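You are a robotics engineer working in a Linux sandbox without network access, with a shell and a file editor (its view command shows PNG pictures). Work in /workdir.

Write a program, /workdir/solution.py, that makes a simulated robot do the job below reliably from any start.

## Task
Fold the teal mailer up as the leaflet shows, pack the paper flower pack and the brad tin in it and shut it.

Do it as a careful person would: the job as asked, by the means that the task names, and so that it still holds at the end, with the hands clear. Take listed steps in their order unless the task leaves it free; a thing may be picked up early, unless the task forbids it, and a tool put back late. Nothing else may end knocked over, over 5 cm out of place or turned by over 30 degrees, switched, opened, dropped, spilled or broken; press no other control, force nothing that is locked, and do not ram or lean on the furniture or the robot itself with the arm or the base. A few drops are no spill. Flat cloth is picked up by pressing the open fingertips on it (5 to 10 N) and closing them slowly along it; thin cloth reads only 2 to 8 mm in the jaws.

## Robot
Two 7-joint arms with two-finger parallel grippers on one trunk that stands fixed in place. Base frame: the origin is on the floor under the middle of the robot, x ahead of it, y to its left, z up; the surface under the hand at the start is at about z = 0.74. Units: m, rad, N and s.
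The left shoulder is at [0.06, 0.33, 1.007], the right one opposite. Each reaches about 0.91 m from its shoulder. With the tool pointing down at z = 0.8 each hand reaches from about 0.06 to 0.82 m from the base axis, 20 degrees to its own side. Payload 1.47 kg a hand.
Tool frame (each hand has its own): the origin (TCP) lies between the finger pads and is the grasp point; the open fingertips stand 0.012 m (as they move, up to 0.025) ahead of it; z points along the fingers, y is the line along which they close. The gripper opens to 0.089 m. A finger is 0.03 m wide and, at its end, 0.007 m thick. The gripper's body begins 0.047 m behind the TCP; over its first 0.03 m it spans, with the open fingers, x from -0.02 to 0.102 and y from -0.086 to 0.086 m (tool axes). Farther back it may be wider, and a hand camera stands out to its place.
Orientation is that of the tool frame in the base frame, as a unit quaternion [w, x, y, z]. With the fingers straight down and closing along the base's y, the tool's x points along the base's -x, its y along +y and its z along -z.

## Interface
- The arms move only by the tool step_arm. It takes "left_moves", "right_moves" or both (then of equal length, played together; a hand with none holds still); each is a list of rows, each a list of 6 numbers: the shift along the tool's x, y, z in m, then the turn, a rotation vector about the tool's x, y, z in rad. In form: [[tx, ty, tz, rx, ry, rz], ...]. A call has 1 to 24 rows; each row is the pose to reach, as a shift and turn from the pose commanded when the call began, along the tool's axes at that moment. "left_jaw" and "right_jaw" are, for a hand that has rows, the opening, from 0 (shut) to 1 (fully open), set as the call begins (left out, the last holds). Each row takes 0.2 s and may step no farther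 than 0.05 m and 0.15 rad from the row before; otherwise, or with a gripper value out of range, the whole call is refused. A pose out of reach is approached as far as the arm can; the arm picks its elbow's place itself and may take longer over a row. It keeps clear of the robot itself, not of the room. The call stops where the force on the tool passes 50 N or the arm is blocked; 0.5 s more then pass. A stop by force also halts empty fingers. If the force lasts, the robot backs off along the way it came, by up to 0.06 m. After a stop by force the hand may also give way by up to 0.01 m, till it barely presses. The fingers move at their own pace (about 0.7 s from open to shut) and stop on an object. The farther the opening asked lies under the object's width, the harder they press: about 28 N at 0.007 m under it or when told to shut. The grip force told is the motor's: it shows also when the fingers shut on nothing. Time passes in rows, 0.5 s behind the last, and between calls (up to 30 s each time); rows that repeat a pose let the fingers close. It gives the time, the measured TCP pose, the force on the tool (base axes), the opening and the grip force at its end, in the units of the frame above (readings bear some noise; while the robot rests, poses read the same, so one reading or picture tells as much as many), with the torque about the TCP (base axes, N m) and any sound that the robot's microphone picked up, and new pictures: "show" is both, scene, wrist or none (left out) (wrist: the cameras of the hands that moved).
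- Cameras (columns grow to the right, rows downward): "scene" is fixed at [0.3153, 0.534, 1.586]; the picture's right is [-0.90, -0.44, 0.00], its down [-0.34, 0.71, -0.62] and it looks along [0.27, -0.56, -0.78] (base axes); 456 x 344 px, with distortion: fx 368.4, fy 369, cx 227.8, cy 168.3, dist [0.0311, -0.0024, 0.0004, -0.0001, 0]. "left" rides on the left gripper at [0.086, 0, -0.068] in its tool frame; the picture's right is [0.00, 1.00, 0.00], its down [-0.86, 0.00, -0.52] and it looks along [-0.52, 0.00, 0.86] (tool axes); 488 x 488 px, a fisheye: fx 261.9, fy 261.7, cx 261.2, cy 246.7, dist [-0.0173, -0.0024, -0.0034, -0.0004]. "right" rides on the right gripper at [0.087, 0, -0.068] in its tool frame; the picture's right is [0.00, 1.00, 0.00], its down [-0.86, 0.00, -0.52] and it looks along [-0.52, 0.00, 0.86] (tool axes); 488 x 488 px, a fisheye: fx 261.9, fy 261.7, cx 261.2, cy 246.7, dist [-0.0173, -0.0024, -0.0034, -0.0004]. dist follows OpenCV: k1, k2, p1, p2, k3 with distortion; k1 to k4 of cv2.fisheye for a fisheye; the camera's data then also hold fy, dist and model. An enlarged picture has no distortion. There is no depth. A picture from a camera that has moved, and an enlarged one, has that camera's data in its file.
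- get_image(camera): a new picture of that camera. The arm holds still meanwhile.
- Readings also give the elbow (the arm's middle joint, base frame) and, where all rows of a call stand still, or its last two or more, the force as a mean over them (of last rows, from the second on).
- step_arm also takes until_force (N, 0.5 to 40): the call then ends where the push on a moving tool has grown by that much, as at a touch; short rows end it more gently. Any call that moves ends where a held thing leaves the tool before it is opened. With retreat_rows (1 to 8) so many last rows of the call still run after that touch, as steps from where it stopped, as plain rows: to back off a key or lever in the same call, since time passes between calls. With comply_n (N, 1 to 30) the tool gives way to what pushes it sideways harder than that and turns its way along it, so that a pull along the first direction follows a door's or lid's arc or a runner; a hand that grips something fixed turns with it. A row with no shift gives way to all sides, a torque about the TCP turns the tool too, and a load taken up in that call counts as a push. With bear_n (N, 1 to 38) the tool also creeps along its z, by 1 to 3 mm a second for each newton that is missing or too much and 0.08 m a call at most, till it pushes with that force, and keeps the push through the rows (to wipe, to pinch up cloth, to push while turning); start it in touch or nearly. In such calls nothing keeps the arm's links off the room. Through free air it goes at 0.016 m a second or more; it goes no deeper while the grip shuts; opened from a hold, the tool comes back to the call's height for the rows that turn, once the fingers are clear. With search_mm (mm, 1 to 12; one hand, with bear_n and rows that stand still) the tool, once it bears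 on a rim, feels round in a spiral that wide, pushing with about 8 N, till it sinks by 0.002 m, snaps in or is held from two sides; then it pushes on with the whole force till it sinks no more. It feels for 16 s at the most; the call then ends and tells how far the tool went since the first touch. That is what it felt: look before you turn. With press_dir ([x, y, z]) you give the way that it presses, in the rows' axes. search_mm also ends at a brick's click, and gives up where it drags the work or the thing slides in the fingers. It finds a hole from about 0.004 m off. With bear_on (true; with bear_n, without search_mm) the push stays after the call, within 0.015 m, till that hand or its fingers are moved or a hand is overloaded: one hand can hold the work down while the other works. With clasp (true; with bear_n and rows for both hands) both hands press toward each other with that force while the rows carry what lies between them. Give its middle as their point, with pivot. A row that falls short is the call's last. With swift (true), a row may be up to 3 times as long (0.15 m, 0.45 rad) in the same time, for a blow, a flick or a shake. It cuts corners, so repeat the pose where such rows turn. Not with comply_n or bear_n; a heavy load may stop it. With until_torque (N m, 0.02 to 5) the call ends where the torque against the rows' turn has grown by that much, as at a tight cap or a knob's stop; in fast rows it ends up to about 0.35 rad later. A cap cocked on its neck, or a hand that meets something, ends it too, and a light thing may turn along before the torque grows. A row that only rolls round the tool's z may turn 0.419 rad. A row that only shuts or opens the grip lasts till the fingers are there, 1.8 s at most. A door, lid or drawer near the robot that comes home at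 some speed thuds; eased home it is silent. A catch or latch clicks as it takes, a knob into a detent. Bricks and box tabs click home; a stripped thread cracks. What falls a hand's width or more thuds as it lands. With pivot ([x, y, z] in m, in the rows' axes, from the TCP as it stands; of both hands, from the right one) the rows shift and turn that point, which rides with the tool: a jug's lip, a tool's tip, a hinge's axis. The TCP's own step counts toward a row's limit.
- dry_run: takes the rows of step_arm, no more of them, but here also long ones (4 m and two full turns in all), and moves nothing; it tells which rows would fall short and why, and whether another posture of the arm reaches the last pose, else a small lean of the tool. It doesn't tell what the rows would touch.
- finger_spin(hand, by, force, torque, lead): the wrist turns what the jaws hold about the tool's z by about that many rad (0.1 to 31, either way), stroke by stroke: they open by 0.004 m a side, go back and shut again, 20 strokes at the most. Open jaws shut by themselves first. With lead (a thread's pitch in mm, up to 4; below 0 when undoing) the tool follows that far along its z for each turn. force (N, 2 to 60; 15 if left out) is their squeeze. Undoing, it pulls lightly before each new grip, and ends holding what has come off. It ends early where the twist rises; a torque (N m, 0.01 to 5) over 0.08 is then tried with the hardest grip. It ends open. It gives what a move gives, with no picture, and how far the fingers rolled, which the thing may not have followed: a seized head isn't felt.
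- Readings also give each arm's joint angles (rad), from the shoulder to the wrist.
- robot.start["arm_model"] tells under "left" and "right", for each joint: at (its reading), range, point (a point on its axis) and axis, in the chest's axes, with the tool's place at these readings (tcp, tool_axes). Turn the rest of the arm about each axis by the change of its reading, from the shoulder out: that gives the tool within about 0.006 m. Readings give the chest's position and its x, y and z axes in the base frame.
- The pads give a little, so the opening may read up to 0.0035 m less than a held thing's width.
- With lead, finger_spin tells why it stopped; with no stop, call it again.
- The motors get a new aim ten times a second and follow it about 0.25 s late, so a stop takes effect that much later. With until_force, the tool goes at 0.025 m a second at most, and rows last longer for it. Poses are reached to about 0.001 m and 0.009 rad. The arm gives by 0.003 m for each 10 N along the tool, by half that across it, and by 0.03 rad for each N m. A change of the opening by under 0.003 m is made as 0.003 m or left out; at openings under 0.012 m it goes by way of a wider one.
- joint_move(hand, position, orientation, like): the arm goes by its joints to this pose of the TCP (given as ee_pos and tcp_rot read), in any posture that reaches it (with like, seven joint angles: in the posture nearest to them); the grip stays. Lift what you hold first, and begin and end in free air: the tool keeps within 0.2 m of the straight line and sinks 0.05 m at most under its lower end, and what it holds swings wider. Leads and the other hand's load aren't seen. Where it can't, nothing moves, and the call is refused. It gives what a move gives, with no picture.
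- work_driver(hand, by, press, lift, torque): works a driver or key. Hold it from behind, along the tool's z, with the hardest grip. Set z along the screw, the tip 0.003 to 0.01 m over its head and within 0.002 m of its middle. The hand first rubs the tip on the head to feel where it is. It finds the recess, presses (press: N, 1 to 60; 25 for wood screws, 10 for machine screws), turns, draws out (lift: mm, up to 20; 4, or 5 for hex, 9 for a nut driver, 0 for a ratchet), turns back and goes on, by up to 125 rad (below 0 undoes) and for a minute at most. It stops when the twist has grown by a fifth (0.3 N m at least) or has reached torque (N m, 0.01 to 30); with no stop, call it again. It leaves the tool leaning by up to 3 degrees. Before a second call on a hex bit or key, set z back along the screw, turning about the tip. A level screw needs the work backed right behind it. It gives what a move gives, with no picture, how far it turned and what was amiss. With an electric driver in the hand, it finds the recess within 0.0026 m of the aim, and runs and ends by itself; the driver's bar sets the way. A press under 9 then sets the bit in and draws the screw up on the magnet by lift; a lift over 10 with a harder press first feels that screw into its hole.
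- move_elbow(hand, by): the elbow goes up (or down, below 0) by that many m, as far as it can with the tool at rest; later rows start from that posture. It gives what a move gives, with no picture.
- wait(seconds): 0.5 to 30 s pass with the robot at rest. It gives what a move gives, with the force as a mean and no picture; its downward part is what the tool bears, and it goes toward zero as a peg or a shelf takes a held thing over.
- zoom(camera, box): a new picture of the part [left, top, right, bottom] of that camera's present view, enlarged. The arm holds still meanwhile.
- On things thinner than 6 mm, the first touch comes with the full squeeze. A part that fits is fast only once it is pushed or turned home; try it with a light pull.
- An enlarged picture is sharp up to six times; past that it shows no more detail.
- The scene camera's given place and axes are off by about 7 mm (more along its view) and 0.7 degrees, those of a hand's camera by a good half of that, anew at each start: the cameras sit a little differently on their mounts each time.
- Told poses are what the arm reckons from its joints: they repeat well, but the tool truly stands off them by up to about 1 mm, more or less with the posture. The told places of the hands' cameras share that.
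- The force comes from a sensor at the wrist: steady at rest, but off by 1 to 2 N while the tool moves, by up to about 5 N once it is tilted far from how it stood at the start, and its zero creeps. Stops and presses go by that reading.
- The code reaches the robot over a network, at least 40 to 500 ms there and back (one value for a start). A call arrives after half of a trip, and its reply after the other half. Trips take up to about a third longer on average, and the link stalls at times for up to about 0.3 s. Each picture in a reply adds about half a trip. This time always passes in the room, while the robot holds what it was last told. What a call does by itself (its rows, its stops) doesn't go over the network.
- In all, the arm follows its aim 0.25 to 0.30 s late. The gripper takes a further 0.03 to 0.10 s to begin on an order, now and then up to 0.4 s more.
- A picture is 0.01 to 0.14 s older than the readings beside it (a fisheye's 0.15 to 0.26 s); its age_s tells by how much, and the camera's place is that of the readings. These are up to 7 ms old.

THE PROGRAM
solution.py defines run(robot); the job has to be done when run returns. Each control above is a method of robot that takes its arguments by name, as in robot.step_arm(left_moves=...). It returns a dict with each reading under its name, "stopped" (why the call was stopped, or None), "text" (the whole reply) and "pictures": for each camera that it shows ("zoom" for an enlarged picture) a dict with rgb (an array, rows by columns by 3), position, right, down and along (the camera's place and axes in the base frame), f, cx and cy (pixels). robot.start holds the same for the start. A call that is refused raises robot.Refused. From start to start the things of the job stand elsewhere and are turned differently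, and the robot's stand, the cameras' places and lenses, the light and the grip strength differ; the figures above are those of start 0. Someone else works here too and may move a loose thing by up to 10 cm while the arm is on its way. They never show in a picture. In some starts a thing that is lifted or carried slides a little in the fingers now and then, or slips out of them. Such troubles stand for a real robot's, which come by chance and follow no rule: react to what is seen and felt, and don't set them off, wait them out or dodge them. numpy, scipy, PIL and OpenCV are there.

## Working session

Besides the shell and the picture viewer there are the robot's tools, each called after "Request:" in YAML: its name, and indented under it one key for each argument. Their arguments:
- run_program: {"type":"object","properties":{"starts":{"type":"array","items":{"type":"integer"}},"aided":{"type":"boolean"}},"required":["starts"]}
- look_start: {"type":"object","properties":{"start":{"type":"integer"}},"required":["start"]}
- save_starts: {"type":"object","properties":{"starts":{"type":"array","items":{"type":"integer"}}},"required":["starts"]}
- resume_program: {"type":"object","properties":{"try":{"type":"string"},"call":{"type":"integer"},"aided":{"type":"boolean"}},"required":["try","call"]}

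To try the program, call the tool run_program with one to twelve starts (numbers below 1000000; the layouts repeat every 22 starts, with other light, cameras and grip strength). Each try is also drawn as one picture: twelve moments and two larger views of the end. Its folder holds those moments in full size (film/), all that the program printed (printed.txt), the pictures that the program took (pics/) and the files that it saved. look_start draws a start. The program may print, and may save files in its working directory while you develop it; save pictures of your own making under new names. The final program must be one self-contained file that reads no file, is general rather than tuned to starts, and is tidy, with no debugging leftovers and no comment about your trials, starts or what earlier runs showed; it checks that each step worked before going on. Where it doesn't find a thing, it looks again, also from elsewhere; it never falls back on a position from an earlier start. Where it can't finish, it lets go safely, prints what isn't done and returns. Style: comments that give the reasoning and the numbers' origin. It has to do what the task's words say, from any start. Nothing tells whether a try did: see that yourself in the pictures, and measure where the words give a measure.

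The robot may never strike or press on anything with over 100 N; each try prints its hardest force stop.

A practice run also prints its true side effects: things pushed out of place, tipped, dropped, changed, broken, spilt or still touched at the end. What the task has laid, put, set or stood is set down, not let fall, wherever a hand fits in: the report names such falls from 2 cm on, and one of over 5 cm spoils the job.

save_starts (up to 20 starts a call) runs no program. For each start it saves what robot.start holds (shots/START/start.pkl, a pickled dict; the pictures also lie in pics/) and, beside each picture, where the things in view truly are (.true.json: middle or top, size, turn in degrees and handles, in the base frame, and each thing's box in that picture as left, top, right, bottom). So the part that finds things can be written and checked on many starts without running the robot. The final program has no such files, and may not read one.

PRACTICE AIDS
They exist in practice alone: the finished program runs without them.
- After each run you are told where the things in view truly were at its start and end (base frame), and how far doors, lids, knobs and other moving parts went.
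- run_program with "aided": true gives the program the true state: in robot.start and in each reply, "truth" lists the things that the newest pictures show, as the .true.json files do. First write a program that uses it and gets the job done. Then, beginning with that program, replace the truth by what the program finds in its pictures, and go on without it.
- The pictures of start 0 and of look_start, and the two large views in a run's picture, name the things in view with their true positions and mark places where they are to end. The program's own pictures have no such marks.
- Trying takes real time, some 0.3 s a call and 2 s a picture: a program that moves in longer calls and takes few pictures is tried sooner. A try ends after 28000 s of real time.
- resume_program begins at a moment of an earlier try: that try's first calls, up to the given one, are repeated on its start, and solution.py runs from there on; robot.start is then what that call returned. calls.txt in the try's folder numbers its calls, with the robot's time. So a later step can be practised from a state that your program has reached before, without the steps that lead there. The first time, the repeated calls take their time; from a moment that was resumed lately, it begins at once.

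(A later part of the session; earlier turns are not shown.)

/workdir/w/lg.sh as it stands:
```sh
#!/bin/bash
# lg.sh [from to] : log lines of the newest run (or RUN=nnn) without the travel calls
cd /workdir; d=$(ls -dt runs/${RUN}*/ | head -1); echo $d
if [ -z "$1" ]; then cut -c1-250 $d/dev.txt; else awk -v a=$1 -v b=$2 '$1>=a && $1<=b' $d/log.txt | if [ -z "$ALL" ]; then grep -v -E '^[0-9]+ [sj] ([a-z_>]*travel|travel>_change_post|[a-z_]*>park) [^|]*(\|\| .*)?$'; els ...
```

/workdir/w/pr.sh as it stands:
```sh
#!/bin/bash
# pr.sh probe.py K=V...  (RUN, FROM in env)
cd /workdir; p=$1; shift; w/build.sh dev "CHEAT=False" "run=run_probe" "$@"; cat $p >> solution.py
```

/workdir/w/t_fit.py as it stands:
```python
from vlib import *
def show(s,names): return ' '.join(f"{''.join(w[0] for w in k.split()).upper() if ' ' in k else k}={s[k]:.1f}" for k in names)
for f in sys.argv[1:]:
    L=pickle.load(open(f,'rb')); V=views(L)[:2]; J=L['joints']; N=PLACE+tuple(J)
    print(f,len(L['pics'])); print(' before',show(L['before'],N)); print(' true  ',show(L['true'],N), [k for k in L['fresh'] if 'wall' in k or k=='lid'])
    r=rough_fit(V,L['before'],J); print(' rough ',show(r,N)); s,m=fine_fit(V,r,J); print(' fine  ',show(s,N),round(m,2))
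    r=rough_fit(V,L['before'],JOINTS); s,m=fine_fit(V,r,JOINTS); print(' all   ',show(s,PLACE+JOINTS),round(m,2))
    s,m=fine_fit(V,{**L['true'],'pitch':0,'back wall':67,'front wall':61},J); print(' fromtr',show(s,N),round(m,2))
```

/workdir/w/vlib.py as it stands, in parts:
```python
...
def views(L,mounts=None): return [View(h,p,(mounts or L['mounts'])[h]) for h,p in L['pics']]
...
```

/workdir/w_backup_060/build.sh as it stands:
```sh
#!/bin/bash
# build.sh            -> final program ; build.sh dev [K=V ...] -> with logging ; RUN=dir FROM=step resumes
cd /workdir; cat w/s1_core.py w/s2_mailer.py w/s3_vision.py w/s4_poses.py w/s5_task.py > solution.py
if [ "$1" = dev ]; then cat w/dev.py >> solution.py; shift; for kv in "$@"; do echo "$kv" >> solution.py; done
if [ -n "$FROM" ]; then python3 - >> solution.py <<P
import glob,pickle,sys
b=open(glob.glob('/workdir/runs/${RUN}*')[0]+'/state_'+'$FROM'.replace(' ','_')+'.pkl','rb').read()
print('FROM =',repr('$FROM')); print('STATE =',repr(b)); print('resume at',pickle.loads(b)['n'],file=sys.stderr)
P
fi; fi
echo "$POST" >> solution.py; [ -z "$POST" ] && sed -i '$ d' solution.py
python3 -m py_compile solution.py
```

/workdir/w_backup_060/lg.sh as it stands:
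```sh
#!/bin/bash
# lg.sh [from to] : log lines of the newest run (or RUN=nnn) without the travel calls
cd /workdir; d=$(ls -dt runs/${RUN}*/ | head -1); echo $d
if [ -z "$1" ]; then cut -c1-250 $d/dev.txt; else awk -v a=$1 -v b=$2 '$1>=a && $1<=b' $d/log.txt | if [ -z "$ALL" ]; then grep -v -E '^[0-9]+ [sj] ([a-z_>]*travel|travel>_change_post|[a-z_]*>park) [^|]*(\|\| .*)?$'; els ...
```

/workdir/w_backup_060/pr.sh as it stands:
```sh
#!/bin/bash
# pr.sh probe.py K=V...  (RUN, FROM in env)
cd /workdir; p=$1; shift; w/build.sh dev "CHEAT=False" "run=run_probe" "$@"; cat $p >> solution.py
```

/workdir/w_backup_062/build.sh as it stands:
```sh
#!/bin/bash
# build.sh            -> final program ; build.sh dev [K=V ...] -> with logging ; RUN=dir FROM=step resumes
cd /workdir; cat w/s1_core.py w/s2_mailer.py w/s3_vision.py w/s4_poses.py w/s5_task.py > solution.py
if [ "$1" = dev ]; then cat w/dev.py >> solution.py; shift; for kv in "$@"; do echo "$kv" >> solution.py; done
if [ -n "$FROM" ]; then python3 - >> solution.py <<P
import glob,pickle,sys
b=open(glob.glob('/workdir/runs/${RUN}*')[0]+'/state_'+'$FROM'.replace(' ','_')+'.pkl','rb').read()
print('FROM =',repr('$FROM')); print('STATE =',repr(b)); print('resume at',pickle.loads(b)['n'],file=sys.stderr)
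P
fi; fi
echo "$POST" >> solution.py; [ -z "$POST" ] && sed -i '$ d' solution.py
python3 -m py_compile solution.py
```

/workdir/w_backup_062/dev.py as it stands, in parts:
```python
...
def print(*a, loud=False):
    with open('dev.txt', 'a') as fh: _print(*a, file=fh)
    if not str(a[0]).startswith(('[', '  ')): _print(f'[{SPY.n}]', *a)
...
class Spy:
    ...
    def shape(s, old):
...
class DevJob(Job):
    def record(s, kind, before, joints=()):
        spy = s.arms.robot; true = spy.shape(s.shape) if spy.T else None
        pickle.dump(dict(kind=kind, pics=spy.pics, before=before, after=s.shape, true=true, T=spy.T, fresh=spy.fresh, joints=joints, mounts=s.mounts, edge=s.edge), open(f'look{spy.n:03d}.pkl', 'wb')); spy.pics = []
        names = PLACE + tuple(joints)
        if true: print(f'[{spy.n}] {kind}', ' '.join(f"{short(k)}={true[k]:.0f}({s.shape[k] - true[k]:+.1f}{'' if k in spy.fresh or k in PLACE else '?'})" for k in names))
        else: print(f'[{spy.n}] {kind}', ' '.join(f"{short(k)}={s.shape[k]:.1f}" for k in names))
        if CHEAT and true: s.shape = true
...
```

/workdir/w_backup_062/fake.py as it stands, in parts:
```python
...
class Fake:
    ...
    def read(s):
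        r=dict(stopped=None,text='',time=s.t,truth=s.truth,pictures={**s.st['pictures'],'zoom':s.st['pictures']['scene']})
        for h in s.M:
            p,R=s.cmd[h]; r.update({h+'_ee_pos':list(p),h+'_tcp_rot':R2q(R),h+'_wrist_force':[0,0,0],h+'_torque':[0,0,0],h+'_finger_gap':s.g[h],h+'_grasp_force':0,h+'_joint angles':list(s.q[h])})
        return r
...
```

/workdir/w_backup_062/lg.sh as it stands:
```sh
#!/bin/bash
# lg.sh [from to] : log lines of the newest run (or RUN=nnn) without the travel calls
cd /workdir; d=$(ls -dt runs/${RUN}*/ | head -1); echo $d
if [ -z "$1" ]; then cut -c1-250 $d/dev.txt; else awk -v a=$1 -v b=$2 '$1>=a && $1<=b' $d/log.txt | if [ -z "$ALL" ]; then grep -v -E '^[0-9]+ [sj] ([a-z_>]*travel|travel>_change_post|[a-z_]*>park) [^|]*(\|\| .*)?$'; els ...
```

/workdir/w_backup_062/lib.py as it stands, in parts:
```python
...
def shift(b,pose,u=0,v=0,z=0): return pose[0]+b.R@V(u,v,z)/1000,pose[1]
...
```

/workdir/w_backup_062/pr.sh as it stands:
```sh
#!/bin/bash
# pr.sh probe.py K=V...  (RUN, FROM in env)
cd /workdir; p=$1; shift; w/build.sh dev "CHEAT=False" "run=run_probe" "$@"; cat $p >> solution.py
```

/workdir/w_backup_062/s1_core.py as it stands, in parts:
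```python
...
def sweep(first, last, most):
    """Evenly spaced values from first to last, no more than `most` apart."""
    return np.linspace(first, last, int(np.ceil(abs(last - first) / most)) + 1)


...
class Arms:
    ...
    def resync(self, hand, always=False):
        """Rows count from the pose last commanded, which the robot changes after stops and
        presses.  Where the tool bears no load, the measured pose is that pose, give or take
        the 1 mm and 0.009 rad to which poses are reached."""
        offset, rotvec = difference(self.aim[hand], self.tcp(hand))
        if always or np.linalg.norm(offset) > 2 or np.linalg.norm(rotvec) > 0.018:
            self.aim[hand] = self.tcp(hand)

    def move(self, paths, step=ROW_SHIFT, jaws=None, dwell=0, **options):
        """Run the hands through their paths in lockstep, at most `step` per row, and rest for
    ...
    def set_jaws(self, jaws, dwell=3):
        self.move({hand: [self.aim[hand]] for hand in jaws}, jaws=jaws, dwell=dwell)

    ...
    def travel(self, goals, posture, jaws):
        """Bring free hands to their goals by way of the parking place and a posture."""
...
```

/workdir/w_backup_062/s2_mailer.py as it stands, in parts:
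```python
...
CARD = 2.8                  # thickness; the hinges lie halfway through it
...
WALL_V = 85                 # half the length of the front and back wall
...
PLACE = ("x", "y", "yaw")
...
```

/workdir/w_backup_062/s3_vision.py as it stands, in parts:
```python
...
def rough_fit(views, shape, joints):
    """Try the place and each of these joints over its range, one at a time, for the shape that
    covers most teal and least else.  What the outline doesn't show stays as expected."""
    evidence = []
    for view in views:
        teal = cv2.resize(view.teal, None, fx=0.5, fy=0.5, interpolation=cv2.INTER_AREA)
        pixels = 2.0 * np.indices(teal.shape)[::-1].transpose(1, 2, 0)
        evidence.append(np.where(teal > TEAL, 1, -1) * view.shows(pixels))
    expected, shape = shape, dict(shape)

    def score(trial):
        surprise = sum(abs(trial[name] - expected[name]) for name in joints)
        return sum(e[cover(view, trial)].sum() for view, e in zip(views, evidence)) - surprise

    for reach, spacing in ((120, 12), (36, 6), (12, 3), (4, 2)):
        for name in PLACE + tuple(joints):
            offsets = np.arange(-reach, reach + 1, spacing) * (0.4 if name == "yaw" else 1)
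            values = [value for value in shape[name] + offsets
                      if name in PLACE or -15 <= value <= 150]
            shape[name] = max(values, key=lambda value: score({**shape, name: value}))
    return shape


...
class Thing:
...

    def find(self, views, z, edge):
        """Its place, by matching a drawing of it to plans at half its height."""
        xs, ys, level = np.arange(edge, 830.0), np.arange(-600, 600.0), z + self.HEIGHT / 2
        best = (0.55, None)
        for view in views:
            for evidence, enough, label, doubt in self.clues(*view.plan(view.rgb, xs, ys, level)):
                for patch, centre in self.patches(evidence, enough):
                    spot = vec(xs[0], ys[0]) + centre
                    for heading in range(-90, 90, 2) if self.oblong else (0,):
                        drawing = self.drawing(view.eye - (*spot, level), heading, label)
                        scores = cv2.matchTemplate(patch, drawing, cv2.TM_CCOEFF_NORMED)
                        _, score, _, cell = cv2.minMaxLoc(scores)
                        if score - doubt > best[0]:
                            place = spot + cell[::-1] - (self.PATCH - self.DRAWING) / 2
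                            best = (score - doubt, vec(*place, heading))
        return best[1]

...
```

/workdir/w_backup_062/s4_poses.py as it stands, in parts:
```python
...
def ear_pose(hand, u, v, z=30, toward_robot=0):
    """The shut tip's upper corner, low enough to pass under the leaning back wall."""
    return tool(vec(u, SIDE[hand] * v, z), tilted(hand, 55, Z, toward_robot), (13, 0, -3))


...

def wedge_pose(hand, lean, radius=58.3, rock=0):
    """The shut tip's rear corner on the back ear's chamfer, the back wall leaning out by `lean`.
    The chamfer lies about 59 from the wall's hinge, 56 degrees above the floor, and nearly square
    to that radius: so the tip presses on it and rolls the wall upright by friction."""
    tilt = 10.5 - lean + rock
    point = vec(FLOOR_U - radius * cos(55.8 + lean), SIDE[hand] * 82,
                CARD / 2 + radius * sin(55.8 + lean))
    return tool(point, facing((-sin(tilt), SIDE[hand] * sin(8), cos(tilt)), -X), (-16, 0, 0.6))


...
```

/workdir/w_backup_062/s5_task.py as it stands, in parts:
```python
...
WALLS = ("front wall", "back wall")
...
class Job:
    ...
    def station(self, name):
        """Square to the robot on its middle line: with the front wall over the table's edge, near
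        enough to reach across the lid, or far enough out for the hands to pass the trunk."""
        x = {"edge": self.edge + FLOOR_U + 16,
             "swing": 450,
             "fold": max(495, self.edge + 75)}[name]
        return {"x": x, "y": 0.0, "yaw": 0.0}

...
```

View /workdir/w/a.png

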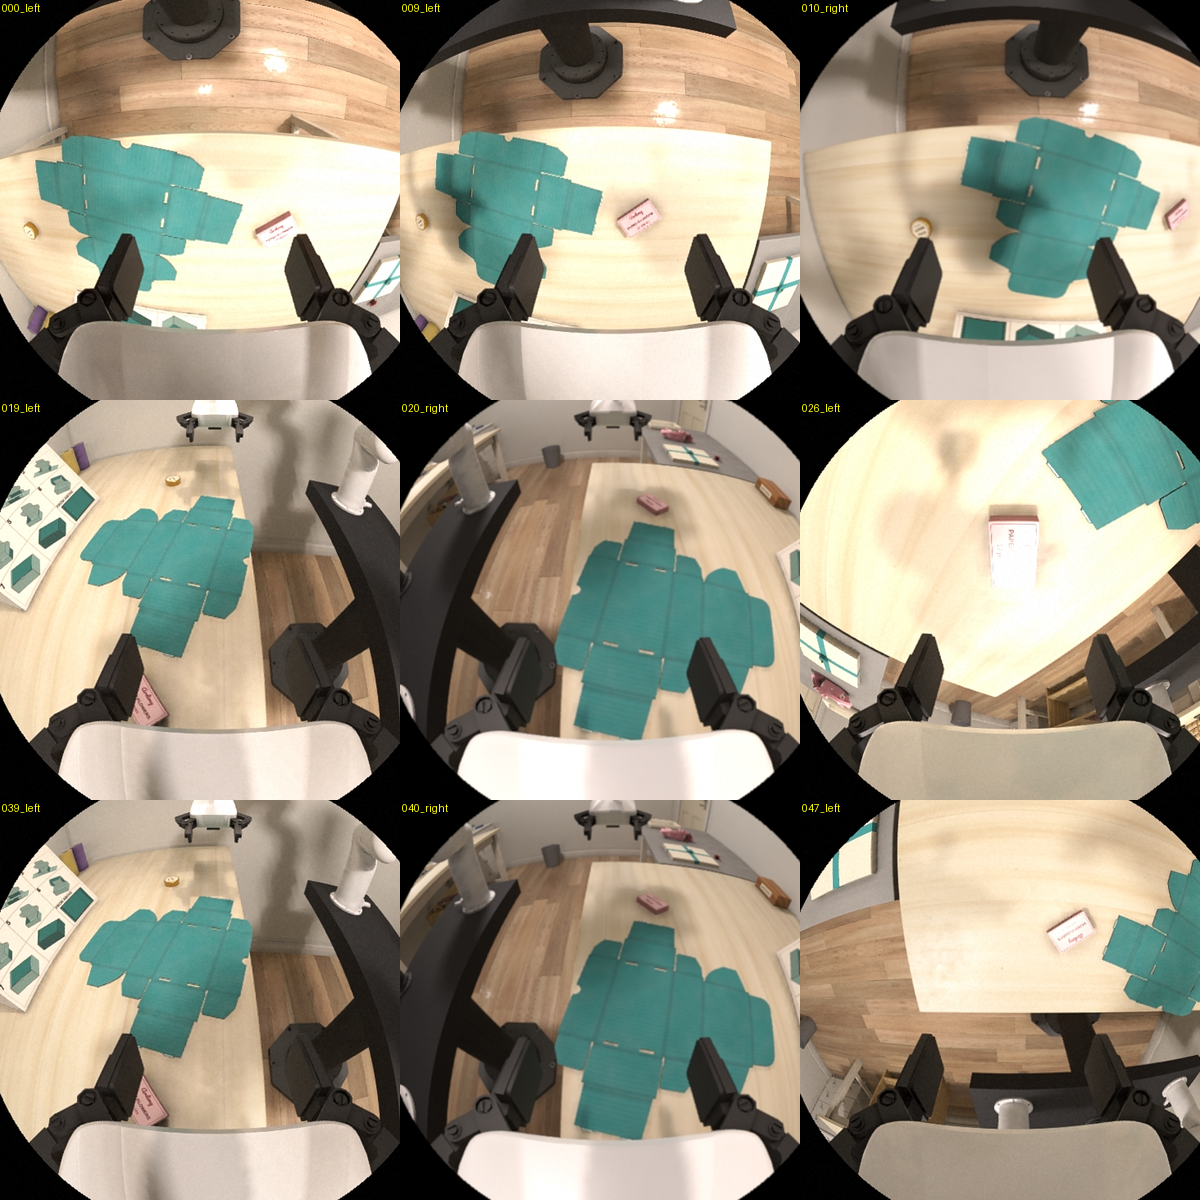

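```bash
cd /workdir && for d in runs/058* runs/060* runs/062* runs/064*; do [ -f $d/dev.txt ] && echo "$(basename $d): $(awk '/== right side wall locked/{print prev; f=1; next} /== left side wall/{f=0} f&&/ wall /{print} {prev=$0}' $d/dev.txt | cut -c1-140 | sed 's/RFE.*//; s/pitch=[^ ]* //' | tr '\n' ' ' | cut -c1-330)"; done
```

```text
058_start19: [202] look x=509(+0.2) y=1(-0.3) yaw=0(+0.1) FW=61(+0.0?) BW=55(+0.0?)  [242] wall x=509(-0.7) y=1(+0.3) yaw=0(+0.4) BW=88(+0.1) [256] wall x=508(-0.3) y=1(-1.5) yaw=0(+0.2) BW=88(+0.3) 
058_start23: [241] look x=508(-1.3) y=2(-1.2) yaw=0(+0.4) FW=60(+0.0?) BW=59(+0.0?)  [280] wall x=508(-1.1) y=0(-0.8) yaw=0(+0.4) BW=88(-0.2) [294] wall x=507(-0.6) y=-1(-2.0) yaw=1(+0.3) BW=88(-0.2) 
058_start28: [201] look x=509(-0.5) y=-2(+1.2) yaw=0(-0.5) FW=60(+0.0?) BW=60(+0.0?)  [240] wall x=509(+1.0) y=0(+1.1) yaw=0(-0.6) BW=87(-0.7) [254] wall x=510(+1.0) y=1(-0.8) yaw=-1(-0.2) BW=87(-0.1) 
058_start33: [235] look x=496(-1.4) y=1(-0.4) yaw=0(-0.1) FW=61(+0.0?) BW=58(+0.0?)  [275] wall x=496(-1.9) y=0(+0.2) yaw=0(-0.0) BW=88(+0.0) [289] wall x=495(-1.0) y=1(-3.9) yaw=-0(+0.3) BW=88(+0.3) 
058_start37: [258] look x=509(-0.4) y=2(-0.3) yaw=0(+0.2) FW=61(+0.0?) BW=56(+0.0?)  [298] wall x=509(-0.0) y=0(+0.2) yaw=0(+0.2) BW=89(-0.2) [312] wall x=509(+0.2) y=0(+1.1) yaw=0(+0.0) BW=89(-0.2) 
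058_start38: [218] look x=508(+0.0) y=0(+0.1) yaw=0(+0.1) FW=61(+0.0?) BW=56(+0.0?)  [258] wall x=508(-0.3) y=1(-0.0) yaw=0(+0.2) BW=90(-0.4) [272] wall x=508(-0.0) y=1(+1.6) yaw=0(+0.5) BW=90(-0.1) 
060_start24: [248] look x=496(-1.0) y=0(+0.1) yaw=-0(+0.4) FW=61(+0.0?) BW=57(+0.0?)  [288] wall x=495(-1.2) y=0(+0.5) yaw=0(+0.5) BW=90(+0.0) [302] wall x=493(-0.5) y=0(-3.1) yaw=0(+0.6) BW=90(+0.1) 
060_start25: [217] look x=508(-1.7) y=2(-1.2) yaw=-0(+0.8) FW=60(+0.0?) BW=58(+0.0?)  [257] wall x=508(-1.7) y=0(+0.0) yaw=0(+0.7) BW=87(-0.3) [271] wall x=508(-1.4) y=0(-1.4) yaw=1(+0.8) BW=87(-0.5) 
060_start26: [248] look x=508(-1.7) y=0(-0.0) yaw=0(+0.1) FW=60(+0.0?) BW=54(+0.0?)  [288] wall x=507(-1.4) y=1(+0.1) yaw=0(+0.3) BW=89(+0.3) [302] wall x=506(-0.8) y=1(-1.0) yaw=0(+0.5) BW=89(+0.3) 
060_start27: [235] look x=497(-1.7) y=0(+0.7) yaw=0(+0.5) FW=60(+0.0?) BW=55(+0.0?)  [275] wall x=497(-3.4) y=1(-0.2) yaw=0(+1.0) BW=90(-0.8) [289] wall x=495(-4.0) y=1(-0.0) yaw=1(+0.0) BW=90(-1.0) 
060_start29: [233] look x=495(-1.0) y=1(-0.4) yaw=0(+0.2) FW=61(+0.0?) BW=57(+0.0?)  [273] wall x=495(-0.9) y=0(+1.2) yaw=0(+0.2) BW=88(+0.2) [287] wall x=496(-1.6) y=1(-1.9) yaw=0(+0.2) BW=88(+0.7) 
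060_start30: [237] look x=495(-0.6) y=0(+0.2) yaw=0(+0.4) FW=61(+0.0?) BW=56(+0.0?)  [277] wall x=495(-1.2) y=0(+1.4) yaw=0(+0.8) BW=88(+0.1) [291] wall x=494(-2.1) y=2(-5.9) yaw=1(+0.7) BW=88(-0.7) 
060_start32: [234] look x=495(-0.6) y=0(+0.4) yaw=0(-0.1) FW=61(+0.0?) BW=56(+0.0?)  [274] wall x=495(-1.0) y=0(+0.9) yaw=0(-0.1) BW=89(+0.2) [288] wall x=494(-0.3) y=0(-1.0) yaw=0(-0.1) BW=89(+0.7) 
062_start31: [234] look x=508(-1.1) y=-1(-0.2) yaw=-1(+0.3) FW=60(+0.0?) BW=58(+0.0?)  [274] wall x=508(+0.0) y=1(-1.0) yaw=0(+0.0) BW=88(-1.1) [288] wall x=508(+0.0) y=0(+0.0) yaw=0(-0.3) BW=88(-1.7) 
062_start34: [249] look x=509(-1.9) y=1(-1.0) yaw=-0(+0.3) FW=60(+0.0?) BW=56(+0.0?)  [289] wall x=509(-1.0) y=-1(+1.0) yaw=0(+0.0) BW=87(+0.5) [303] wall x=509(-1.0) y=-1(+1.0) yaw=0(+0.0) BW=87(+0.3) 
062_start35: [237] look x=495(-1.6) y=0(+0.4) yaw=0(+0.1) FW=61(+0.0?) BW=57(+0.0?)  [277] wall x=495(+0.0) y=0(+0.0) yaw=0(+0.0) BW=88(+0.0) [291] wall x=495(+0.0) y=0(+0.0) yaw=0(+0.0) BW=88(-0.4) 
062_start36: [219] look x=507(-1.5) y=0(+0.0) yaw=0(-0.3) FW=60(+0.0?) BW=57(+0.0?)  [259] wall x=508(-1.0) y=0(+0.0) yaw=0(+0.0) BW=90(-0.2) [273] wall x=508(-1.0) y=0(+0.0) yaw=0(+0.0) BW=90(+0.9) 
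062_start39: [267] look x=495(-0.9) y=1(-1.3) yaw=0(+0.2) FW=61(+0.0?) BW=57(+0.0?)  [307] wall x=495(+0.0) y=-1(+1.0) yaw=0(+0.0) BW=90(-0.0) [321] wall x=496(-1.0) y=-1(+1.0) yaw=0(-0.3) BW=90(-0.0) 
062_start40: [223] look x=495(+0.2) y=0(+0.1) yaw=0(+0.2) FW=60(+0.0?) BW=59(+0.0?)  [262] wall x=495(+0.0) y=0(+0.0) yaw=0(+0.0) BW=87(+0.6) [276] wall x=494(+1.0) y=0(+0.0) yaw=-0(+0.3) BW=87(+0.1) 
062_start42: [234] look x=495(-0.6) y=0(+0.7) yaw=0(+0.5) FW=61(+0.0?) BW=56(+0.0?)  [274] wall x=496(-1.0) y=1(-1.0) yaw=0(+0.0) BW=89(+0.8) [288] wall x=496(-1.0) y=0(+0.0) yaw=0(+0.0) BW=89(+0.2) 
064_start1111: [235] look x=495(-1.0) y=0(+0.5) yaw=0(-0.2) FW=60(+0.0?) BW=57(+0.0?)  [275] wall x=496(-1.0) y=0(+0.0) yaw=0(+0.0) BW=89(+0.5) [289] wall x=497(-2.0) y=0(+0.0) yaw=0(-0.3) BW=89(+0.7) 
064_start202: 
064_start303: [267] look x=496(-1.6) y=1(-0.8) yaw=0(+0.2) FW=60(+0.0?) BW=58(+0.0?)  [307] wall x=496(-1.0) y=0(+0.0) yaw=0(+0.0) BW=86(-0.4) right side wall locked: the back wall stands -3 degrees off [364] wall x=496(-1.0) y=0(+0.0) yaw=0(+0.0) BW=81(-0.5) right side wall locked: the back wall stands -8 degrees off [422] wall x=495(+0.0) y
064_start707: [248] look x=510(-0.9) y=0(+0.2) yaw=0(+0.2) FW=60(+0.0?) BW=59(+0.0?)  [287] wall x=509(-1.0) y=1(-1.0) yaw=0(+0.0) BW=84(-0.7) right side wall locked: the back wall stands -4 degrees off [351] wall x=508(+0.0) y=1(-1.0) yaw=0(+0.0) BW=78(-0.7) right side wall locked: the back wall stands -11 degrees off [408] wall x=507(+1.0) 
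064_start808: [219] look x=506(-2.0) y=-1(+1.4) yaw=-0(+0.3) FW=60(+0.0?) BW=56(+0.0?)  [259] wall x=507(-1.0) y=0(+0.0) yaw=0(+0.0) BW=88(-0.1) [273] wall x=507(-1.0) y=-1(+1.0) yaw=0(+0.0) BW=88(-0.3) 
```

```bash
cd /workdir && RUN=064_start707 ALL=1 W=260 w/lg.sh 248 296 | grep -v -E 'travel>_change|park'
```

```text
runs/064_start707/
258 s pinch>travel L[-108.2 72.3 98.6] F[-0.4 -1.3 1.5] g35.6 e0.5 || M(510,0,0,t0) RFE=90 FW=61 LFE=89 RBE=90 BW=59 LBE=92
259 s grip_front_w>pinch L[-71.2 45.5 32.5] F[-0.3 -0.8 1.3] g35.6 e0.8 || M(510,0,0,t0) RFE=90 FW=61 LFE=89 RBE=90 BW=59 LBE=92
260 s pinch>set_jaws L[-71.3 45.6 32.4] F[-0.4 -0.9 1.2] g2.7 e0.9 || M(511,0,0,t0) RFE=90 FW=60 LFE=89 RBE=90 BW=59 LBE=92
261 s square_walls>grip_front_w L[-53.6 45.7 37.6] F[-0.6 -1.1 3.8] g3.2 e1.4 || M(511,1,0,t0) RFE=90 FW=89 LFE=89 RBE=90 BW=60 lid=2 LBE=92
262 s square_walls>carry L[-53.1 45.8 37.5] F[0.4 -1. 3.5] g3.2 e1.4 || M(511,1,0,t0) RFE=90 FW=89 LFE=89 RBE=90 BW=60 lid=2 LBE=92
266 s square_walls>travel L[-53.3 45.5 37.6] F[0.5 -1.2 4.3] g3.2 e1.3 R[13.8 -82.8 107.] F[0.3 1.2 0.1] g0.0 e0.9 || M(510,0,0,t0) RFE=90 FW=89 LFE=89 RBE=90 BW=60 lid=2 LBE=92
267 s fold_side>square_walls L[-53.3 45.4 37.6] F[0.1 -1.1 5.] g3.2 e1.3 R[35.6 -83. 73.] F[0.4 1.3 0.2] g0.0 e0.7 || M(510,0,0,t0) RFE=90 FW=89 LFE=89 RBE=90 BW=60 lid=2 LBE=92
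268 s fold_side>square_walls L[-53. 45.3 37.6] F[1. 0.8 4.4] g3.2 e1.3 R[9.1 -80.8 50.] F[1.3 -1.5 7.4] g0.0 e5.3 || M(511,1,1,t0) RFE=93 FW=90 LFE=89 RBE=92 BW=85 lid=2 LBE=92
269 s unpinch>set_jaws L[-53.1 45.6 36.6] F[-0.5 -0.4 1.3] g24.0 e0.7 R[9.2 -80.8 49.9] F[1.4 -1.2 6.7] g0.0 e5.2 || M(510,1,1,t0) RFE=93 FW=90 LFE=89 RBE=92 BW=84 lid=2 LBE=92
270 s square_walls>unpinch L[-53.4 73.1 112.] F[-0.3 0.1 0.7] g24.0 e0.8 R[9.3 -80.8 49.8] F[1.7 -1.4 6.7] g0.0 e5.2 || M(510,1,1,t0) RFE=93 FW=90 LFE=89 RBE=92 BW=84 lid=2 LBE=92
278 s pinch>travel L[-15.7 85.4 92.6] F[0.2 -0.4 0.7] g40.0 e0.6 R[9.2 -80.8 49.8] F[1.4 -1.3 6.7] g0.0 e5.1 || M(510,1,1,t0) RFE=94 FW=90 LFE=89 RBE=92 BW=84 lid=2 LBE=92
279 s square_walls>pinch L[0.4 85.6 14.1] F[-0.1 -0.4 0.7] g40.0 e0.7 R[9.1 -80.8 49.8] F[1. -1.6 7.5] g0.0 e5.1 || M(510,1,1,t0) RFE=94 FW=90 LFE=89 RBE=92 BW=84 LBE=92
280 s pinch>set_jaws L[0.3 85.2 14.1] F[0.1 -1.5 0.7] g3.2 e0.3 R[9.1 -80.8 49.9] F[1.3 -1.2 6.8] g0.0 e5.1 || M(510,1,1,t0) RFE=94 FW=90 LFE=90 RBE=92 BW=84 LBE=90
281 s fold_side>square_walls R[-13.9 -161.5 116.6] F[0.6 -1.1 -0.2] g0.0 e0.8 || M(509,1,0,t0) RFE=90 FW=90 LFE=90 BW=84 lid=2 LBE=90
285 s square_walls>travel R[2.5 -199.7 189.5] F[-0.5 -1.2 -2.3] g88.8 e0.7 || M(509,1,0,t0) RFE=90 FW=90 LFE=90 RBE=90 BW=84 lid=2 LBE=90
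288 s unpinch>set_jaws R[2.5 -199.8 189.6] F[-0.5 -1.3 -2.2] g88.8 e0.6 || M(509,1,0,t0) RFE=90 FW=90 LFE=90 RBE=90 BW=84 lid=2 LBE=90
289 s let_go>unpinch R[2. -261.8 222.2] F[-0.2 -1.1 -2.2] g88.8 e0.5 || M(509,1,0,t0) RFE=90 FW=90 LFE=90 RBE=90 BW=84 lid=2 LBE=90
290 s unpinch>set_jaws L[0.3 85.4 14.] F[0. -0.4 1.] g24.0 e0.5 || M(509,1,0,t0) RFE=90 FW=61 LFE=90 RBE=90 BW=67 lid=2 LBE=90
291 s let_go>unpinch L[-13.3 85. 83.1] F[-0.1 -0.3 0.6] g24.0 e0.3 || M(509,1,0,t0) RFE=90 FW=61 LFE=90 RBE=90 BW=67 lid=2 LBE=90
```

```bash
cd /workdir
cat > w/p_wedge.py <<'E'


def probe(job):
    hand = 'right'; spy = job.arms.robot; A = job.arms
    job.shape.update(job.station('fold')); job.shape.update({'front wall': 90, 'pitch': 0}); A.holding.add('left')
    job.travel({hand: shift(x=-20) @ wedge_pose(hand, 31, 100)}, "down", 0)
    job.views()
    def now(k): return spy.T[k]['now']
    def F(h): return np.array(A.reading[h + '_wrist_force'])
    for dx, dy, dl, R in TRIALS:
        t = spy.shape(job.shape); job.shape.update(x=t['x'] + dx, y=t['y'] + dy, yaw=t['yaw']); l0 = 90 - now('back wall'); lean = l0 + dl
        f0 = F(hand); out = f'dx{dx} dy{dy} dl{dl} R{R} x={t["x"]:.0f} BW0={now("back wall"):.1f} |'
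        job.move({hand: [wedge_pose(hand, lean, 75), wedge_pose(hand, lean, 66)]})
        for a, b in ((lean, lean), (lean, 14), (14, 7), (7, 1.5)):
            job.move({hand: [wedge_pose(hand, k, R) for k in sweep(a, b, 5)]}, step=3)
            f = F(hand) - f0; out += f' {90 - b - dl * 0:.0f}:{now("back wall"):.1f}({f[0]:.0f},{f[2]:.0f})'
        wedged = shift(z=-2) @ wedge_pose(hand, 1.5, R, rock=4.5)
        job.move({hand: [wedged]}, step=3); f = F(hand) - f0
        out += f' W:{now("back wall"):.1f}({f[0]:.0f},{f[2]:.0f}) FW={now("front wall"):.1f} ears={now("right front ear"):.0f},{now("right back ear"):.0f} x={1000 * spy.T["teal mailer"]["centre"][0]:.0f}'
        print('  ' + out)
        spy.pics = []; job.views(); before = dict(job.shape); job.record('wedged', before, WALLS)
        job.move({hand: [shift(z=32) @ wedged, shift(x=-20) @ wedge_pose(hand, 25, 100)]}, step=20); A.resync(hand)
    print('end')
E
RUN=064_start707 FROM='right side wall locked' w/pr.sh w/p_wedge.py "TRIALS=[(dx,0,0,R) for R in (58.3,56.3) for dx in (-2.5,0,2.5)]+[(0,0,dl,R) for R in (58.3,56.3) for dl in (-3,3)]"
```

```text
resume at 248
```

Request:
resume_program:
  try: "064_start707"
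  call: 262
  aided: true

```text
start 707: the program ran to its end; ended at 616 s after 96 calls; force stops 0; side effects: mailer front is still touched; picture: runs/068_start707/film.png
truly, at the start (base frame, m): teal mailer middle [0.556, -0.163, 0.741], turned -101.0 degrees; paper flower pack middle [0.634, 0.274, 0.749], turned -11.0 degrees; teal mailer inside top [0.56, -0.164, 0.743], turned -101.0 degrees; brad tin middle [0.655, -0.373, 0.749], turned 40.0 degrees; teal mailer right front ear middle [0.454, -0.254, 0.741], turned to -0.0 degrees (shut 90.0, open 0.0); teal mailer front wall middle [0.474, -0.148, 0.741], turned to 0.0 degrees (shut 90.0, open 0.0); teal mailer right outer wall middle [0.533, -0.28, 0.741], turned to -0.0 degrees (shut 90.0, open 0.0); teal mailer left front ear middle [0.495, -0.041, 0.741], turned to -0.0 degrees (shut 90.0, open 0.0); teal mailer right wall top middle [0.527, -0.314, 0.741], turned to 0.0 degrees (shut 90.0, open 0.0); teal mailer right inner wall middle [0.521, -0.346, 0.741], turned to 0.0 degrees (shut 90.0, open 0.0); teal mailer left inner wall middle [0.591, 0.019, 0.741], turned to 0.0 degrees (shut 90.0, open 0.0); teal mailer left wall top middle [0.585, -0.013, 0.741], turned to 0.0 degrees (shut 90.0, open 0.0); teal mailer left outer wall middle [0.578, -0.046, 0.741], turned to -0.0 degrees (shut 90.0, open 0.0); teal mailer right back ear middle [0.617, -0.285, 0.741], turned to 0.0 degrees (shut 90.0, open 0.0); teal mailer back wall middle [0.639, -0.179, 0.741], turned to -0.0 degrees (shut 90.0, open 0.0)
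truly, at the end (base frame, m): teal mailer middle [0.51, 0.0, 0.742], turned -90.0 degrees; paper flower pack middle [0.641, 0.314, 0.749], turned -120.0 degrees; teal mailer inside top [0.514, 0.0, 0.743], turned -90.0 degrees; brad tin middle [0.655, -0.373, 0.749], turned 40.0 degrees; teal mailer left front ear middle [0.48, 0.085, 0.771], turned to 89.2 degrees (shut 90.0, open 0.0); teal mailer front wall middle [0.456, 0.0, 0.772], turned to 89.6 degrees (shut 90.0, open 0.0); teal mailer right back ear middle [0.557, -0.09, 0.778], turned to 77.5 degrees (shut 90.0, open 0.0); teal mailer left outer wall middle [0.51, 0.119, 0.742], turned to 0.1 degrees (shut 90.0, open 0.0); teal mailer right lid wing middle [0.617, -0.099, 0.841], turned to 0.4 degrees (shut 90.0, open 0.0); teal mailer right front ear middle [0.479, -0.088, 0.771], turned to 82.4 degrees (shut 90.0, open 0.0); teal mailer left back ear middle [0.557, 0.084, 0.778], turned to 91.5 degrees (shut 90.0, open 0.0); teal mailer left wall top middle [0.51, 0.153, 0.742], turned to -0.0 degrees (shut 90.0, open 0.0); teal mailer right outer wall middle [0.51, -0.119, 0.742], turned to 0.2 degrees (shut 90.0, open 0.0); teal mailer lid middle [0.617, 0.0, 0.841], turned to 1.8 degrees (shut 90.0, open 0.0); teal mailer back wall middle [0.578, 0.0, 0.768], turned to 60.8 degrees (shut 90.0, open 0.0); teal mailer right wall top middle [0.51, -0.153, 0.742], turned to 0.1 degrees (shut 90.0, open 0.0)
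truly, parts that move: teal mailer right front ear turns from 90 (shut) to 0 (open) degrees: -0 at the start, -0 to 172 on the way, 82.4 at the end; teal mailer front wall turns from 90 (shut) to 0 (open) degrees: 0 at the start, -0.1 to 94.5 on the way, 89.6 at the end; teal mailer right outer wall turns from 90 (shut) to 0 (open) degrees: -0 at the start, -0 to 0.6 on the way, 0.2 at the end; teal mailer left front ear turns from 90 (shut) to 0 (open) degrees: -0 at the start, -0.1 to 172 on the way, 89.2 at the end; teal mailer right wall top turns from 90 (shut) to 0 (open) degrees: 0 at the start, 0 to 0.2 on the way, 0.1 at the end; teal mailer right inner wall turns from 90 (shut) to 0 (open) degrees: 0 at the start, 0 to 0 on the way, -0 at the end; teal mailer left inner wall turns from 90 (shut) to 0 (open) degrees: 0 at the start, 0 to 0 on the way, -0 at the end; teal mailer left wall top turns from 90 (shut) to 0 (open) degrees: 0 at the start, 0 to 0 on the way, -0 at the end
[96] end
```

```bash
cd /workdir && grep -v wedged runs/068_start707/dev.txt
```

```text
  dx-2.5 dy0 dl0 R58.3 x=510 BW0=60.2 | 60:59.8(-1,4) 76:75.6(-1,3) 83:82.7(-1,2) 88:86.0(1,3) W:84.6(0,7) FW=89.9 ears=90,88 x=511
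  dx0 dy0 dl0 R58.3 x=510 BW0=63.5 | 64:60.9(-1,4) 76:73.7(-1,4) 83:80.8(-1,4) 88:86.8(-1,3) W:85.5(-2,7) FW=89.4 ears=90,88 x=511
  dx2.5 dy0 dl0 R58.3 x=511 BW0=63.6 | 64:60.9(-1,4) 76:73.3(-1,5) 83:80.4(-1,6) 88:86.1(-3,7) W:86.1(-4,9) FW=89.2 ears=88,88 x=511
  dx-2.5 dy0 dl0 R56.3 x=511 BW0=64.3 | 64:60.8(-1,7) 76:72.5(-2,6) 83:79.4(-2,6) 88:85.3(-3,7) W:86.6(-3,7) FW=89.2 ears=85,87 x=511
  dx0 dy0 dl0 R56.3 x=510 BW0=64.3 | 64:60.9(-1,6) 76:72.0(-2,7) 83:78.8(-2,7) 88:85.2(-3,7) W:86.7(-5,8) FW=89.2 ears=84,88 x=511
  dx2.5 dy0 dl0 R56.3 x=510 BW0=63.5 | 64:61.9(0,1) 76:61.6(0,0) 83:61.5(0,0) 88:61.4(0,0) W:61.4(1,0) FW=89.5 ears=83,79 x=510
  dx0 dy0 dl-3 R58.3 x=510 BW0=61.3 | 64:61.2(-0,0) 76:61.2(0,0) 83:61.1(0,-0) 88:61.1(0,-0) W:61.1(-0,-0) FW=89.5 ears=83,79 x=510
  dx0 dy0 dl3 R58.3 x=510 BW0=61.1 | 58:61.0(0,0) 76:61.0(0,-0) 83:61.0(0,0) 88:61.0(1,0) W:61.0(0,-0) FW=89.5 ears=82,78 x=510
  dx0 dy0 dl-3 R56.3 x=510 BW0=60.9 | 64:60.9(-0,0) 76:60.9(0,0) 83:60.9(0,0) 88:60.9(-0,-0) W:60.9(0,0) FW=89.6 ears=82,78 x=510
  dx0 dy0 dl3 R56.3 x=510 BW0=60.9 | 58:60.9(0,0) 76:60.9(0,-0) 83:60.8(0,0) 88:60.8(-0,-0) W:60.8(-0,0) FW=89.6 ears=82,78 x=510
end
```

```bash
cd /workdir && python3 - <<'E'
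import re
p='w/s4_poses.py'; s=open(p).read()
s=s.replace("def wedge_pose(hand, lean, radius=58.3, rock=0):","def wedge_pose(hand, lean, radius=58.3, rock=0, v=WALL_V):").replace("SIDE[hand] * 82,\n                CARD / 2 + radius","SIDE[hand] * v,\n                CARD / 2 + radius")
open(p,'w').write(s)
p='w/p_wedge.py'; s=open(p).read()
s=s.replace("        t = spy.shape(job.shape);","        A.set_jaws({hand: 0}, dwell=20)\n        t = spy.shape(job.shape);")
open(p,'w').write(s)
E
RUN=064_start707 FROM='right side wall locked' w/pr.sh w/p_wedge.py "TRIALS=[(dx,0,0,R) for R in (57,55.5) for dx in (-3,0,3)]+[(0,0,dl,56.3) for dl in (-3,3)]+[(0,dy,0,56.3) for dy in (-2.5,2.5,-5,5)]"
```

```text
resume at 248
```

Request:
resume_program:
  try: "064_start707"
  call: 262
  aided: true

```text
start 707: the program ran to its end; ended at 699 s after 126 calls; force stops 0; side effects: mailer front is still touched; picture: runs/069_start707/film.png
truly, at the start (base frame, m): teal mailer middle [0.556, -0.163, 0.741], turned -101.0 degrees; paper flower pack middle [0.634, 0.274, 0.749], turned -11.0 degrees; teal mailer inside top [0.56, -0.164, 0.743], turned -101.0 degrees; brad tin middle [0.655, -0.373, 0.749], turned 40.0 degrees; teal mailer right front ear middle [0.454, -0.254, 0.741], turned to -0.0 degrees (shut 90.0, open 0.0); teal mailer front wall middle [0.474, -0.148, 0.741], turned to 0.0 degrees (shut 90.0, open 0.0); teal mailer right outer wall middle [0.533, -0.28, 0.741], turned to -0.0 degrees (shut 90.0, open 0.0); teal mailer left front ear middle [0.495, -0.041, 0.741], turned to -0.0 degrees (shut 90.0, open 0.0); teal mailer right wall top middle [0.527, -0.314, 0.741], turned to 0.0 degrees (shut 90.0, open 0.0); teal mailer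 right inner wall middle [0.521, -0.346, 0.741], turned to 0.0 degrees (shut 90.0, open 0.0); teal mailer left inner wall middle [0.591, 0.019, 0.741], turned to 0.0 degrees (shut 90.0, open 0.0); teal mailer left wall top middle [0.585, -0.013, 0.741], turned to 0.0 degrees (shut 90.0, open 0.0); teal mailer left outer wall middle [0.578, -0.046, 0.741], turned to -0.0 degrees (shut 90.0, open 0.0); teal mailer right back ear middle [0.617, -0.285, 0.741], turned to 0.0 degrees (shut 90.0, open 0.0); teal mailer back wall middle [0.639, -0.179, 0.741], turned to -0.0 degrees (shut 90.0, open 0.0)
truly, at the end (base frame, m): teal mailer middle [0.51, 0.0, 0.742], turned -90.0 degrees; paper flower pack middle [0.641, 0.314, 0.749], turned -120.0 degrees; teal mailer inside top [0.514, 0.0, 0.743], turned -90.0 degrees; brad tin middle [0.655, -0.373, 0.749], turned 40.0 degrees; teal mailer left front ear middle [0.48, 0.085, 0.771], turned to 89.1 degrees (shut 90.0, open 0.0); teal mailer front wall middle [0.456, 0.0, 0.772], turned to 89.6 degrees (shut 90.0, open 0.0); teal mailer right lid wing middle [0.61, -0.1, 0.845], turned to 0.3 degrees (shut 90.0, open 0.0); teal mailer right back ear middle [0.554, -0.086, 0.778], turned to 88.7 degrees (shut 90.0, open 0.0); teal mailer left outer wall middle [0.51, 0.119, 0.742], turned to 0.1 degrees (shut 90.0, open 0.0); teal mailer left back ear middle [0.555, 0.084, 0.778], turned to 91.5 degrees (shut 90.0, open 0.0); teal mailer right front ear middle [0.479, -0.09, 0.771], turned to 77.8 degrees (shut 90.0, open 0.0); teal mailer left wall top middle [0.51, 0.152, 0.742], turned to -0.0 degrees (shut 90.0, open 0.0); teal mailer lid middle [0.61, -0.001, 0.845], turned to 1.8 degrees (shut 90.0, open 0.0);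 teal mailer right outer wall middle [0.51, -0.119, 0.742], turned to 0.1 degrees (shut 90.0, open 0.0); teal mailer back wall middle [0.576, 0.0, 0.769], turned to 64.9 degrees (shut 90.0, open 0.0); teal mailer right wall top middle [0.51, -0.153, 0.742], turned to 0.1 degrees (shut 90.0, open 0.0)
truly, parts that move: teal mailer right front ear turns from 90 (shut) to 0 (open) degrees: -0 at the start, -0 to 93 on the way, 77.8 at the end; teal mailer front wall turns from 90 (shut) to 0 (open) degrees: 0 at the start, 0 to 89.9 on the way, 89.6 at the end; teal mailer right outer wall turns from 90 (shut) to 0 (open) degrees: -0 at the start, -0 to 0.3 on the way, 0.1 at the end; teal mailer left front ear turns from 90 (shut) to 0 (open) degrees: -0 at the start, -0 to 89.3 on the way, 89.1 at the end; teal mailer right wall top turns from 90 (shut) to 0 (open) degrees: 0 at the start, 0 to 0.1 on the way, 0.1 at the end; teal mailer right inner wall turns from 90 (shut) to 0 (open) degrees: 0 at the start, 0 to 0 on the way, -0 at the end; teal mailer left inner wall turns from 90 (shut) to 0 (open) degrees: 0 at the start, 0 to 0 on the way, -0 at the end; teal mailer left wall top turns from 90 (shut) to 0 (open) degrees: 0 at the start, 0 to 0 on the way, -0 at the end
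[126] end
```

```bash
cd /workdir && grep -v wedged $(ls -dt runs/*/ | head -1)/dev.txt
```

```text
  dx-3 dy0 dl0 R57 x=510 BW0=60.2 | 60:58.8(-1,6) 76:74.9(-2,5) 83:82.2(-1,3) 88:86.1(0,4) W:84.6(0,8) FW=89.9 ears=93,92 x=511
  dx0 dy0 dl0 R57 x=510 BW0=61.7 | 62:60.0(-1,5) 76:73.7(-2,6) 83:80.5(-2,5) 88:88.0(-3,5) W:86.4(-3,9) FW=89.4 ears=91,93 x=511
  dx3 dy0 dl0 R57 x=511 BW0=61.9 | 62:60.3(-0,5) 76:73.2(-1,7) 83:80.8(-2,7) 88:85.8(-4,9) W:86.5(-5,11) FW=89.2 ears=88,97 x=511
  dx-3 dy0 dl0 R55.5 x=511 BW0=61.9 | 62:60.3(-1,8) 76:73.1(-2,8) 83:80.6(-2,6) 88:85.6(-1,6) W:84.5(-1,10) FW=89.6 ears=89,96 x=511
  dx0 dy0 dl0 R55.5 x=511 BW0=62.0 | 62:59.6(-1,7) 76:73.0(-2,7) 83:80.6(-3,8) 88:86.6(-4,8) W:87.1(-5,11) FW=89.2 ears=85,96 x=511
  dx3 dy0 dl0 R55.5 x=510 BW0=62.0 | 62:59.2(-0,7) 76:72.7(-1,9) 83:80.1(-3,10) 88:85.1(-4,11) W:86.1(-5,13) FW=89.3 ears=81,98 x=510
  dx0 dy0 dl-3 R56.3 x=510 BW0=62.0 | 65:59.9(-1,6) 76:70.9(-2,8) 83:78.2(-2,6) 88:83.9(-3,7) W:85.8(-5,9) FW=89.2 ears=81,95 x=511
  dx0 dy0 dl3 R56.3 x=510 BW0=62.1 | 59:60.7(-0,5) 76:76.8(-1,6) 83:83.9(-3,8) 88:89.4(-3,7) W:90.5(-5,10) FW=89.3 ears=80,96 x=511
  dx0 dy-2.5 dl0 R56.3 x=510 BW0=62.1 | 62:60.7(-0,5) 76:74.2(-1,5) 83:81.6(-1,4) 88:87.0(-2,5) W:88.1(-3,6) FW=89.4 ears=79,95 x=510
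  dx0 dy2.5 dl0 R56.3 x=510 BW0=62.3 | 62:60.8(-1,6) 76:74.3(-1,6) 83:81.7(-2,6) 88:86.6(-4,8) W:88.4(-5,9) FW=89.2 ears=78,96 x=511
  dx0 dy-5 dl0 R56.3 x=510 BW0=62.4 | 62:61.5(0,-0) 76:61.4(0,0) 83:61.3(0,0) 88:60.9(1,0) W:60.9(1,2) FW=89.8 ears=78,90 x=509
  dx0 dy5 dl0 R56.3 x=510 BW0=61.4 | 61:60.2(-0,6) 76:74.4(-1,6) 83:81.7(-3,7) 88:87.0(-2,6) W:88.2(-4,7) FW=89.4 ears=78,93 x=510
end
```

```bash
cd /workdir && cp -r w w_backup_069 && python3 - <<'E'
def sub(p,a,b):
    s=open(p).read(); assert s.count(a)==1,(p,a,s.count(a)); open(p,'w').write(s.replace(a,b))
V='w/s3_vision.py'; P='w/s4_poses.py'; T='w/s5_task.py'
sub(V,'''    expected, shape = shape, dict(shape)

    def score(trial):''','''    expected = shape

    def varied(name, value):
        """Where the floor tips up, the back wall and lid stay as they are."""
        tipped = (value - shape["pitch"]) * (name == "pitch")
        return {**shape, "back wall": shape["back wall"] + tipped, name: value}

    def score(trial):''')
sub(V,'''            values = [value for value in shape[name] + offsets
                      if name in PLACE or -15 <= value <= 150]
            shape[name] = max(values, key=lambda value: score({**shape, name: value}))
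''','''            shape = max((varied(name, value) for value in shape[name] + offsets
                         if name in PLACE or -15 <= value <= 150), key=score)
''')
sub(V,'''    def find(self, views, z, edge):
        """Its place, by matching a drawing of it to plans at half its height."""''','''    def find(self, views, z, edge, least=0.55):
        """Its place, by matching a drawing of it to plans at half its height.  A clear view
        correlates by 0.85 or more, and whatever else is on the table by under 0.5."""''')
sub(V,"best = (0.55, None)\n        for view in views:","best = (least, None)\n        for view in views:")
E
cd w && python3 t_fit.py ../runs/064_start707/look311.pkl ../runs/064_start707/look369.pkl ../runs/064_start303/look325.pkl | cut -c1-260
```

```text
../runs/064_start707/look311.pkl 6
 before x=508.0 y=0.0 yaw=0.0 pitch=0.0 FW=88.0 BW=88.0 ROW=0.0 RWT=0.0 RIW=0.0
 true   x=509.0 y=1.0 yaw=0.0 pitch=0.0 FW=60.4 BW=66.6 ROW=-6.1 RWT=0.1 RIW=-0.0 ['right inner wall', 'lid', 'left wall top', 'left inner wall', 'right wall top']
 rough  x=504.0 y=0.0 yaw=0.8 pitch=-6.0 FW=72.0 BW=60.0 ROW=-8.0 RWT=20.0 RIW=0.0
 fine   x=508.4 y=1.3 yaw=0.1 pitch=0.4 FW=60.1 BW=66.9 ROW=-2.2 RWT=9.6 RIW=-5.9 0.95
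 all    x=508.4 y=1.3 yaw=0.1 pitch=0.4 FW=60.0 BW=66.9 lid=1.8 flap=1.4 LFE=87.5 LBE=89.9 LW=0.2 LOW=-1.3 LWT=2.1 LIW=-0.0 RFE=89.5 RBE=89.7 RW=0.9 ROW=-2.3 RWT=10.0 RIW=-6.2 0.95
 fromtr x=508.5 y=1.3 yaw=0.1 pitch=0.3 FW=60.1 BW=67.0 ROW=-1.1 RWT=0.7 RIW=1.4 0.95
../runs/064_start707/look369.pkl 4
 before x=508.0 y=0.0 yaw=0.0 pitch=0.0 FW=88.0 BW=88.0 ROW=-6.1 RWT=7.0 RIW=6.3
 true   x=508.0 y=1.0 yaw=0.0 pitch=6.8 FW=57.5 BW=74.4 ROW=-7.8 RWT=0.1 RIW=-0.0 ['right inner wall', 'left wall top', 'left outer wall', 'left inner wall', 'right wall top']
 rough  x=502.0 y=0.0 yaw=0.0 pitch=-4.0 FW=73.0 BW=62.0 ROW=-9.1 RWT=7.0 RIW=12.3
 fine   x=507.4 y=1.1 yaw=0.1 pitch=0.3 FW=60.1 BW=66.9 ROW=-1.9 RWT=-0.4 RIW=4.6 0.95
 all    x=507.5 y=1.1 yaw=0.1 pitch=0.4 FW=60.0 BW=67.0 lid=1.6 flap=2.0 LFE=88.5 LBE=90.0 LW=0.4 LOW=-0.5 LWT=-1.0 LIW=1.4 RFE=88.0 RBE=89.7 RW=1.1 ROW=-1.4 RWT=-7.9 RIW=12.1 0.95
 fromtr x=507.5 y=1.1 yaw=0.1 pitch=0.3 FW=60.0 BW=67.8 ROW=-1.4 RWT=1.2 RIW=1.9 0.95
../runs/064_start303/look325.pkl 4
 before x=495.0 y=0.0 yaw=0.0 pitch=0.0 FW=88.0 BW=88.0 ROW=0.0 RWT=0.0 RIW=0.0
 true   x=496.0 y=0.0 yaw=0.0 pitch=0.8 FW=61.0 BW=67.5 ROW=0.2 RWT=0.3 RIW=-0.0 ['right inner wall', 'left wall top', 'left outer wall', 'left inner wall', 'right wall top', 'right outer wall']
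 rough  x=491.0 y=0.0 yaw=0.0 pitch=-3.0 FW=71.0 BW=64.0 ROW=-1.0 RWT=5.0 RIW=0.0
 fine   x=493.6 y=-0.5 yaw=0.3 pitch=0.5 FW=60.5 BW=67.0 ROW=-1.8 RWT=4.0 RIW=0.6 0.94
 all    x=493.6 y=-0.5 yaw=0.3 pitch=0.5 FW=60.6 BW=66.6 lid=2.5 flap=0.4 LFE=89.7 LBE=89.8 LW=0.1 LOW=-1.7 LWT=0.4 LIW=3.1 RFE=90.0 RBE=90.9 RW=0.4 ROW=-2.0 RWT=3.9 RIW=1.1 0.94
 fromtr x=493.7 y=-0.5 yaw=0.3 pitch=0.5 FW=60.5 BW=67.0 ROW=-1.5 RWT=1.9 RIW=2.3 0.94
```

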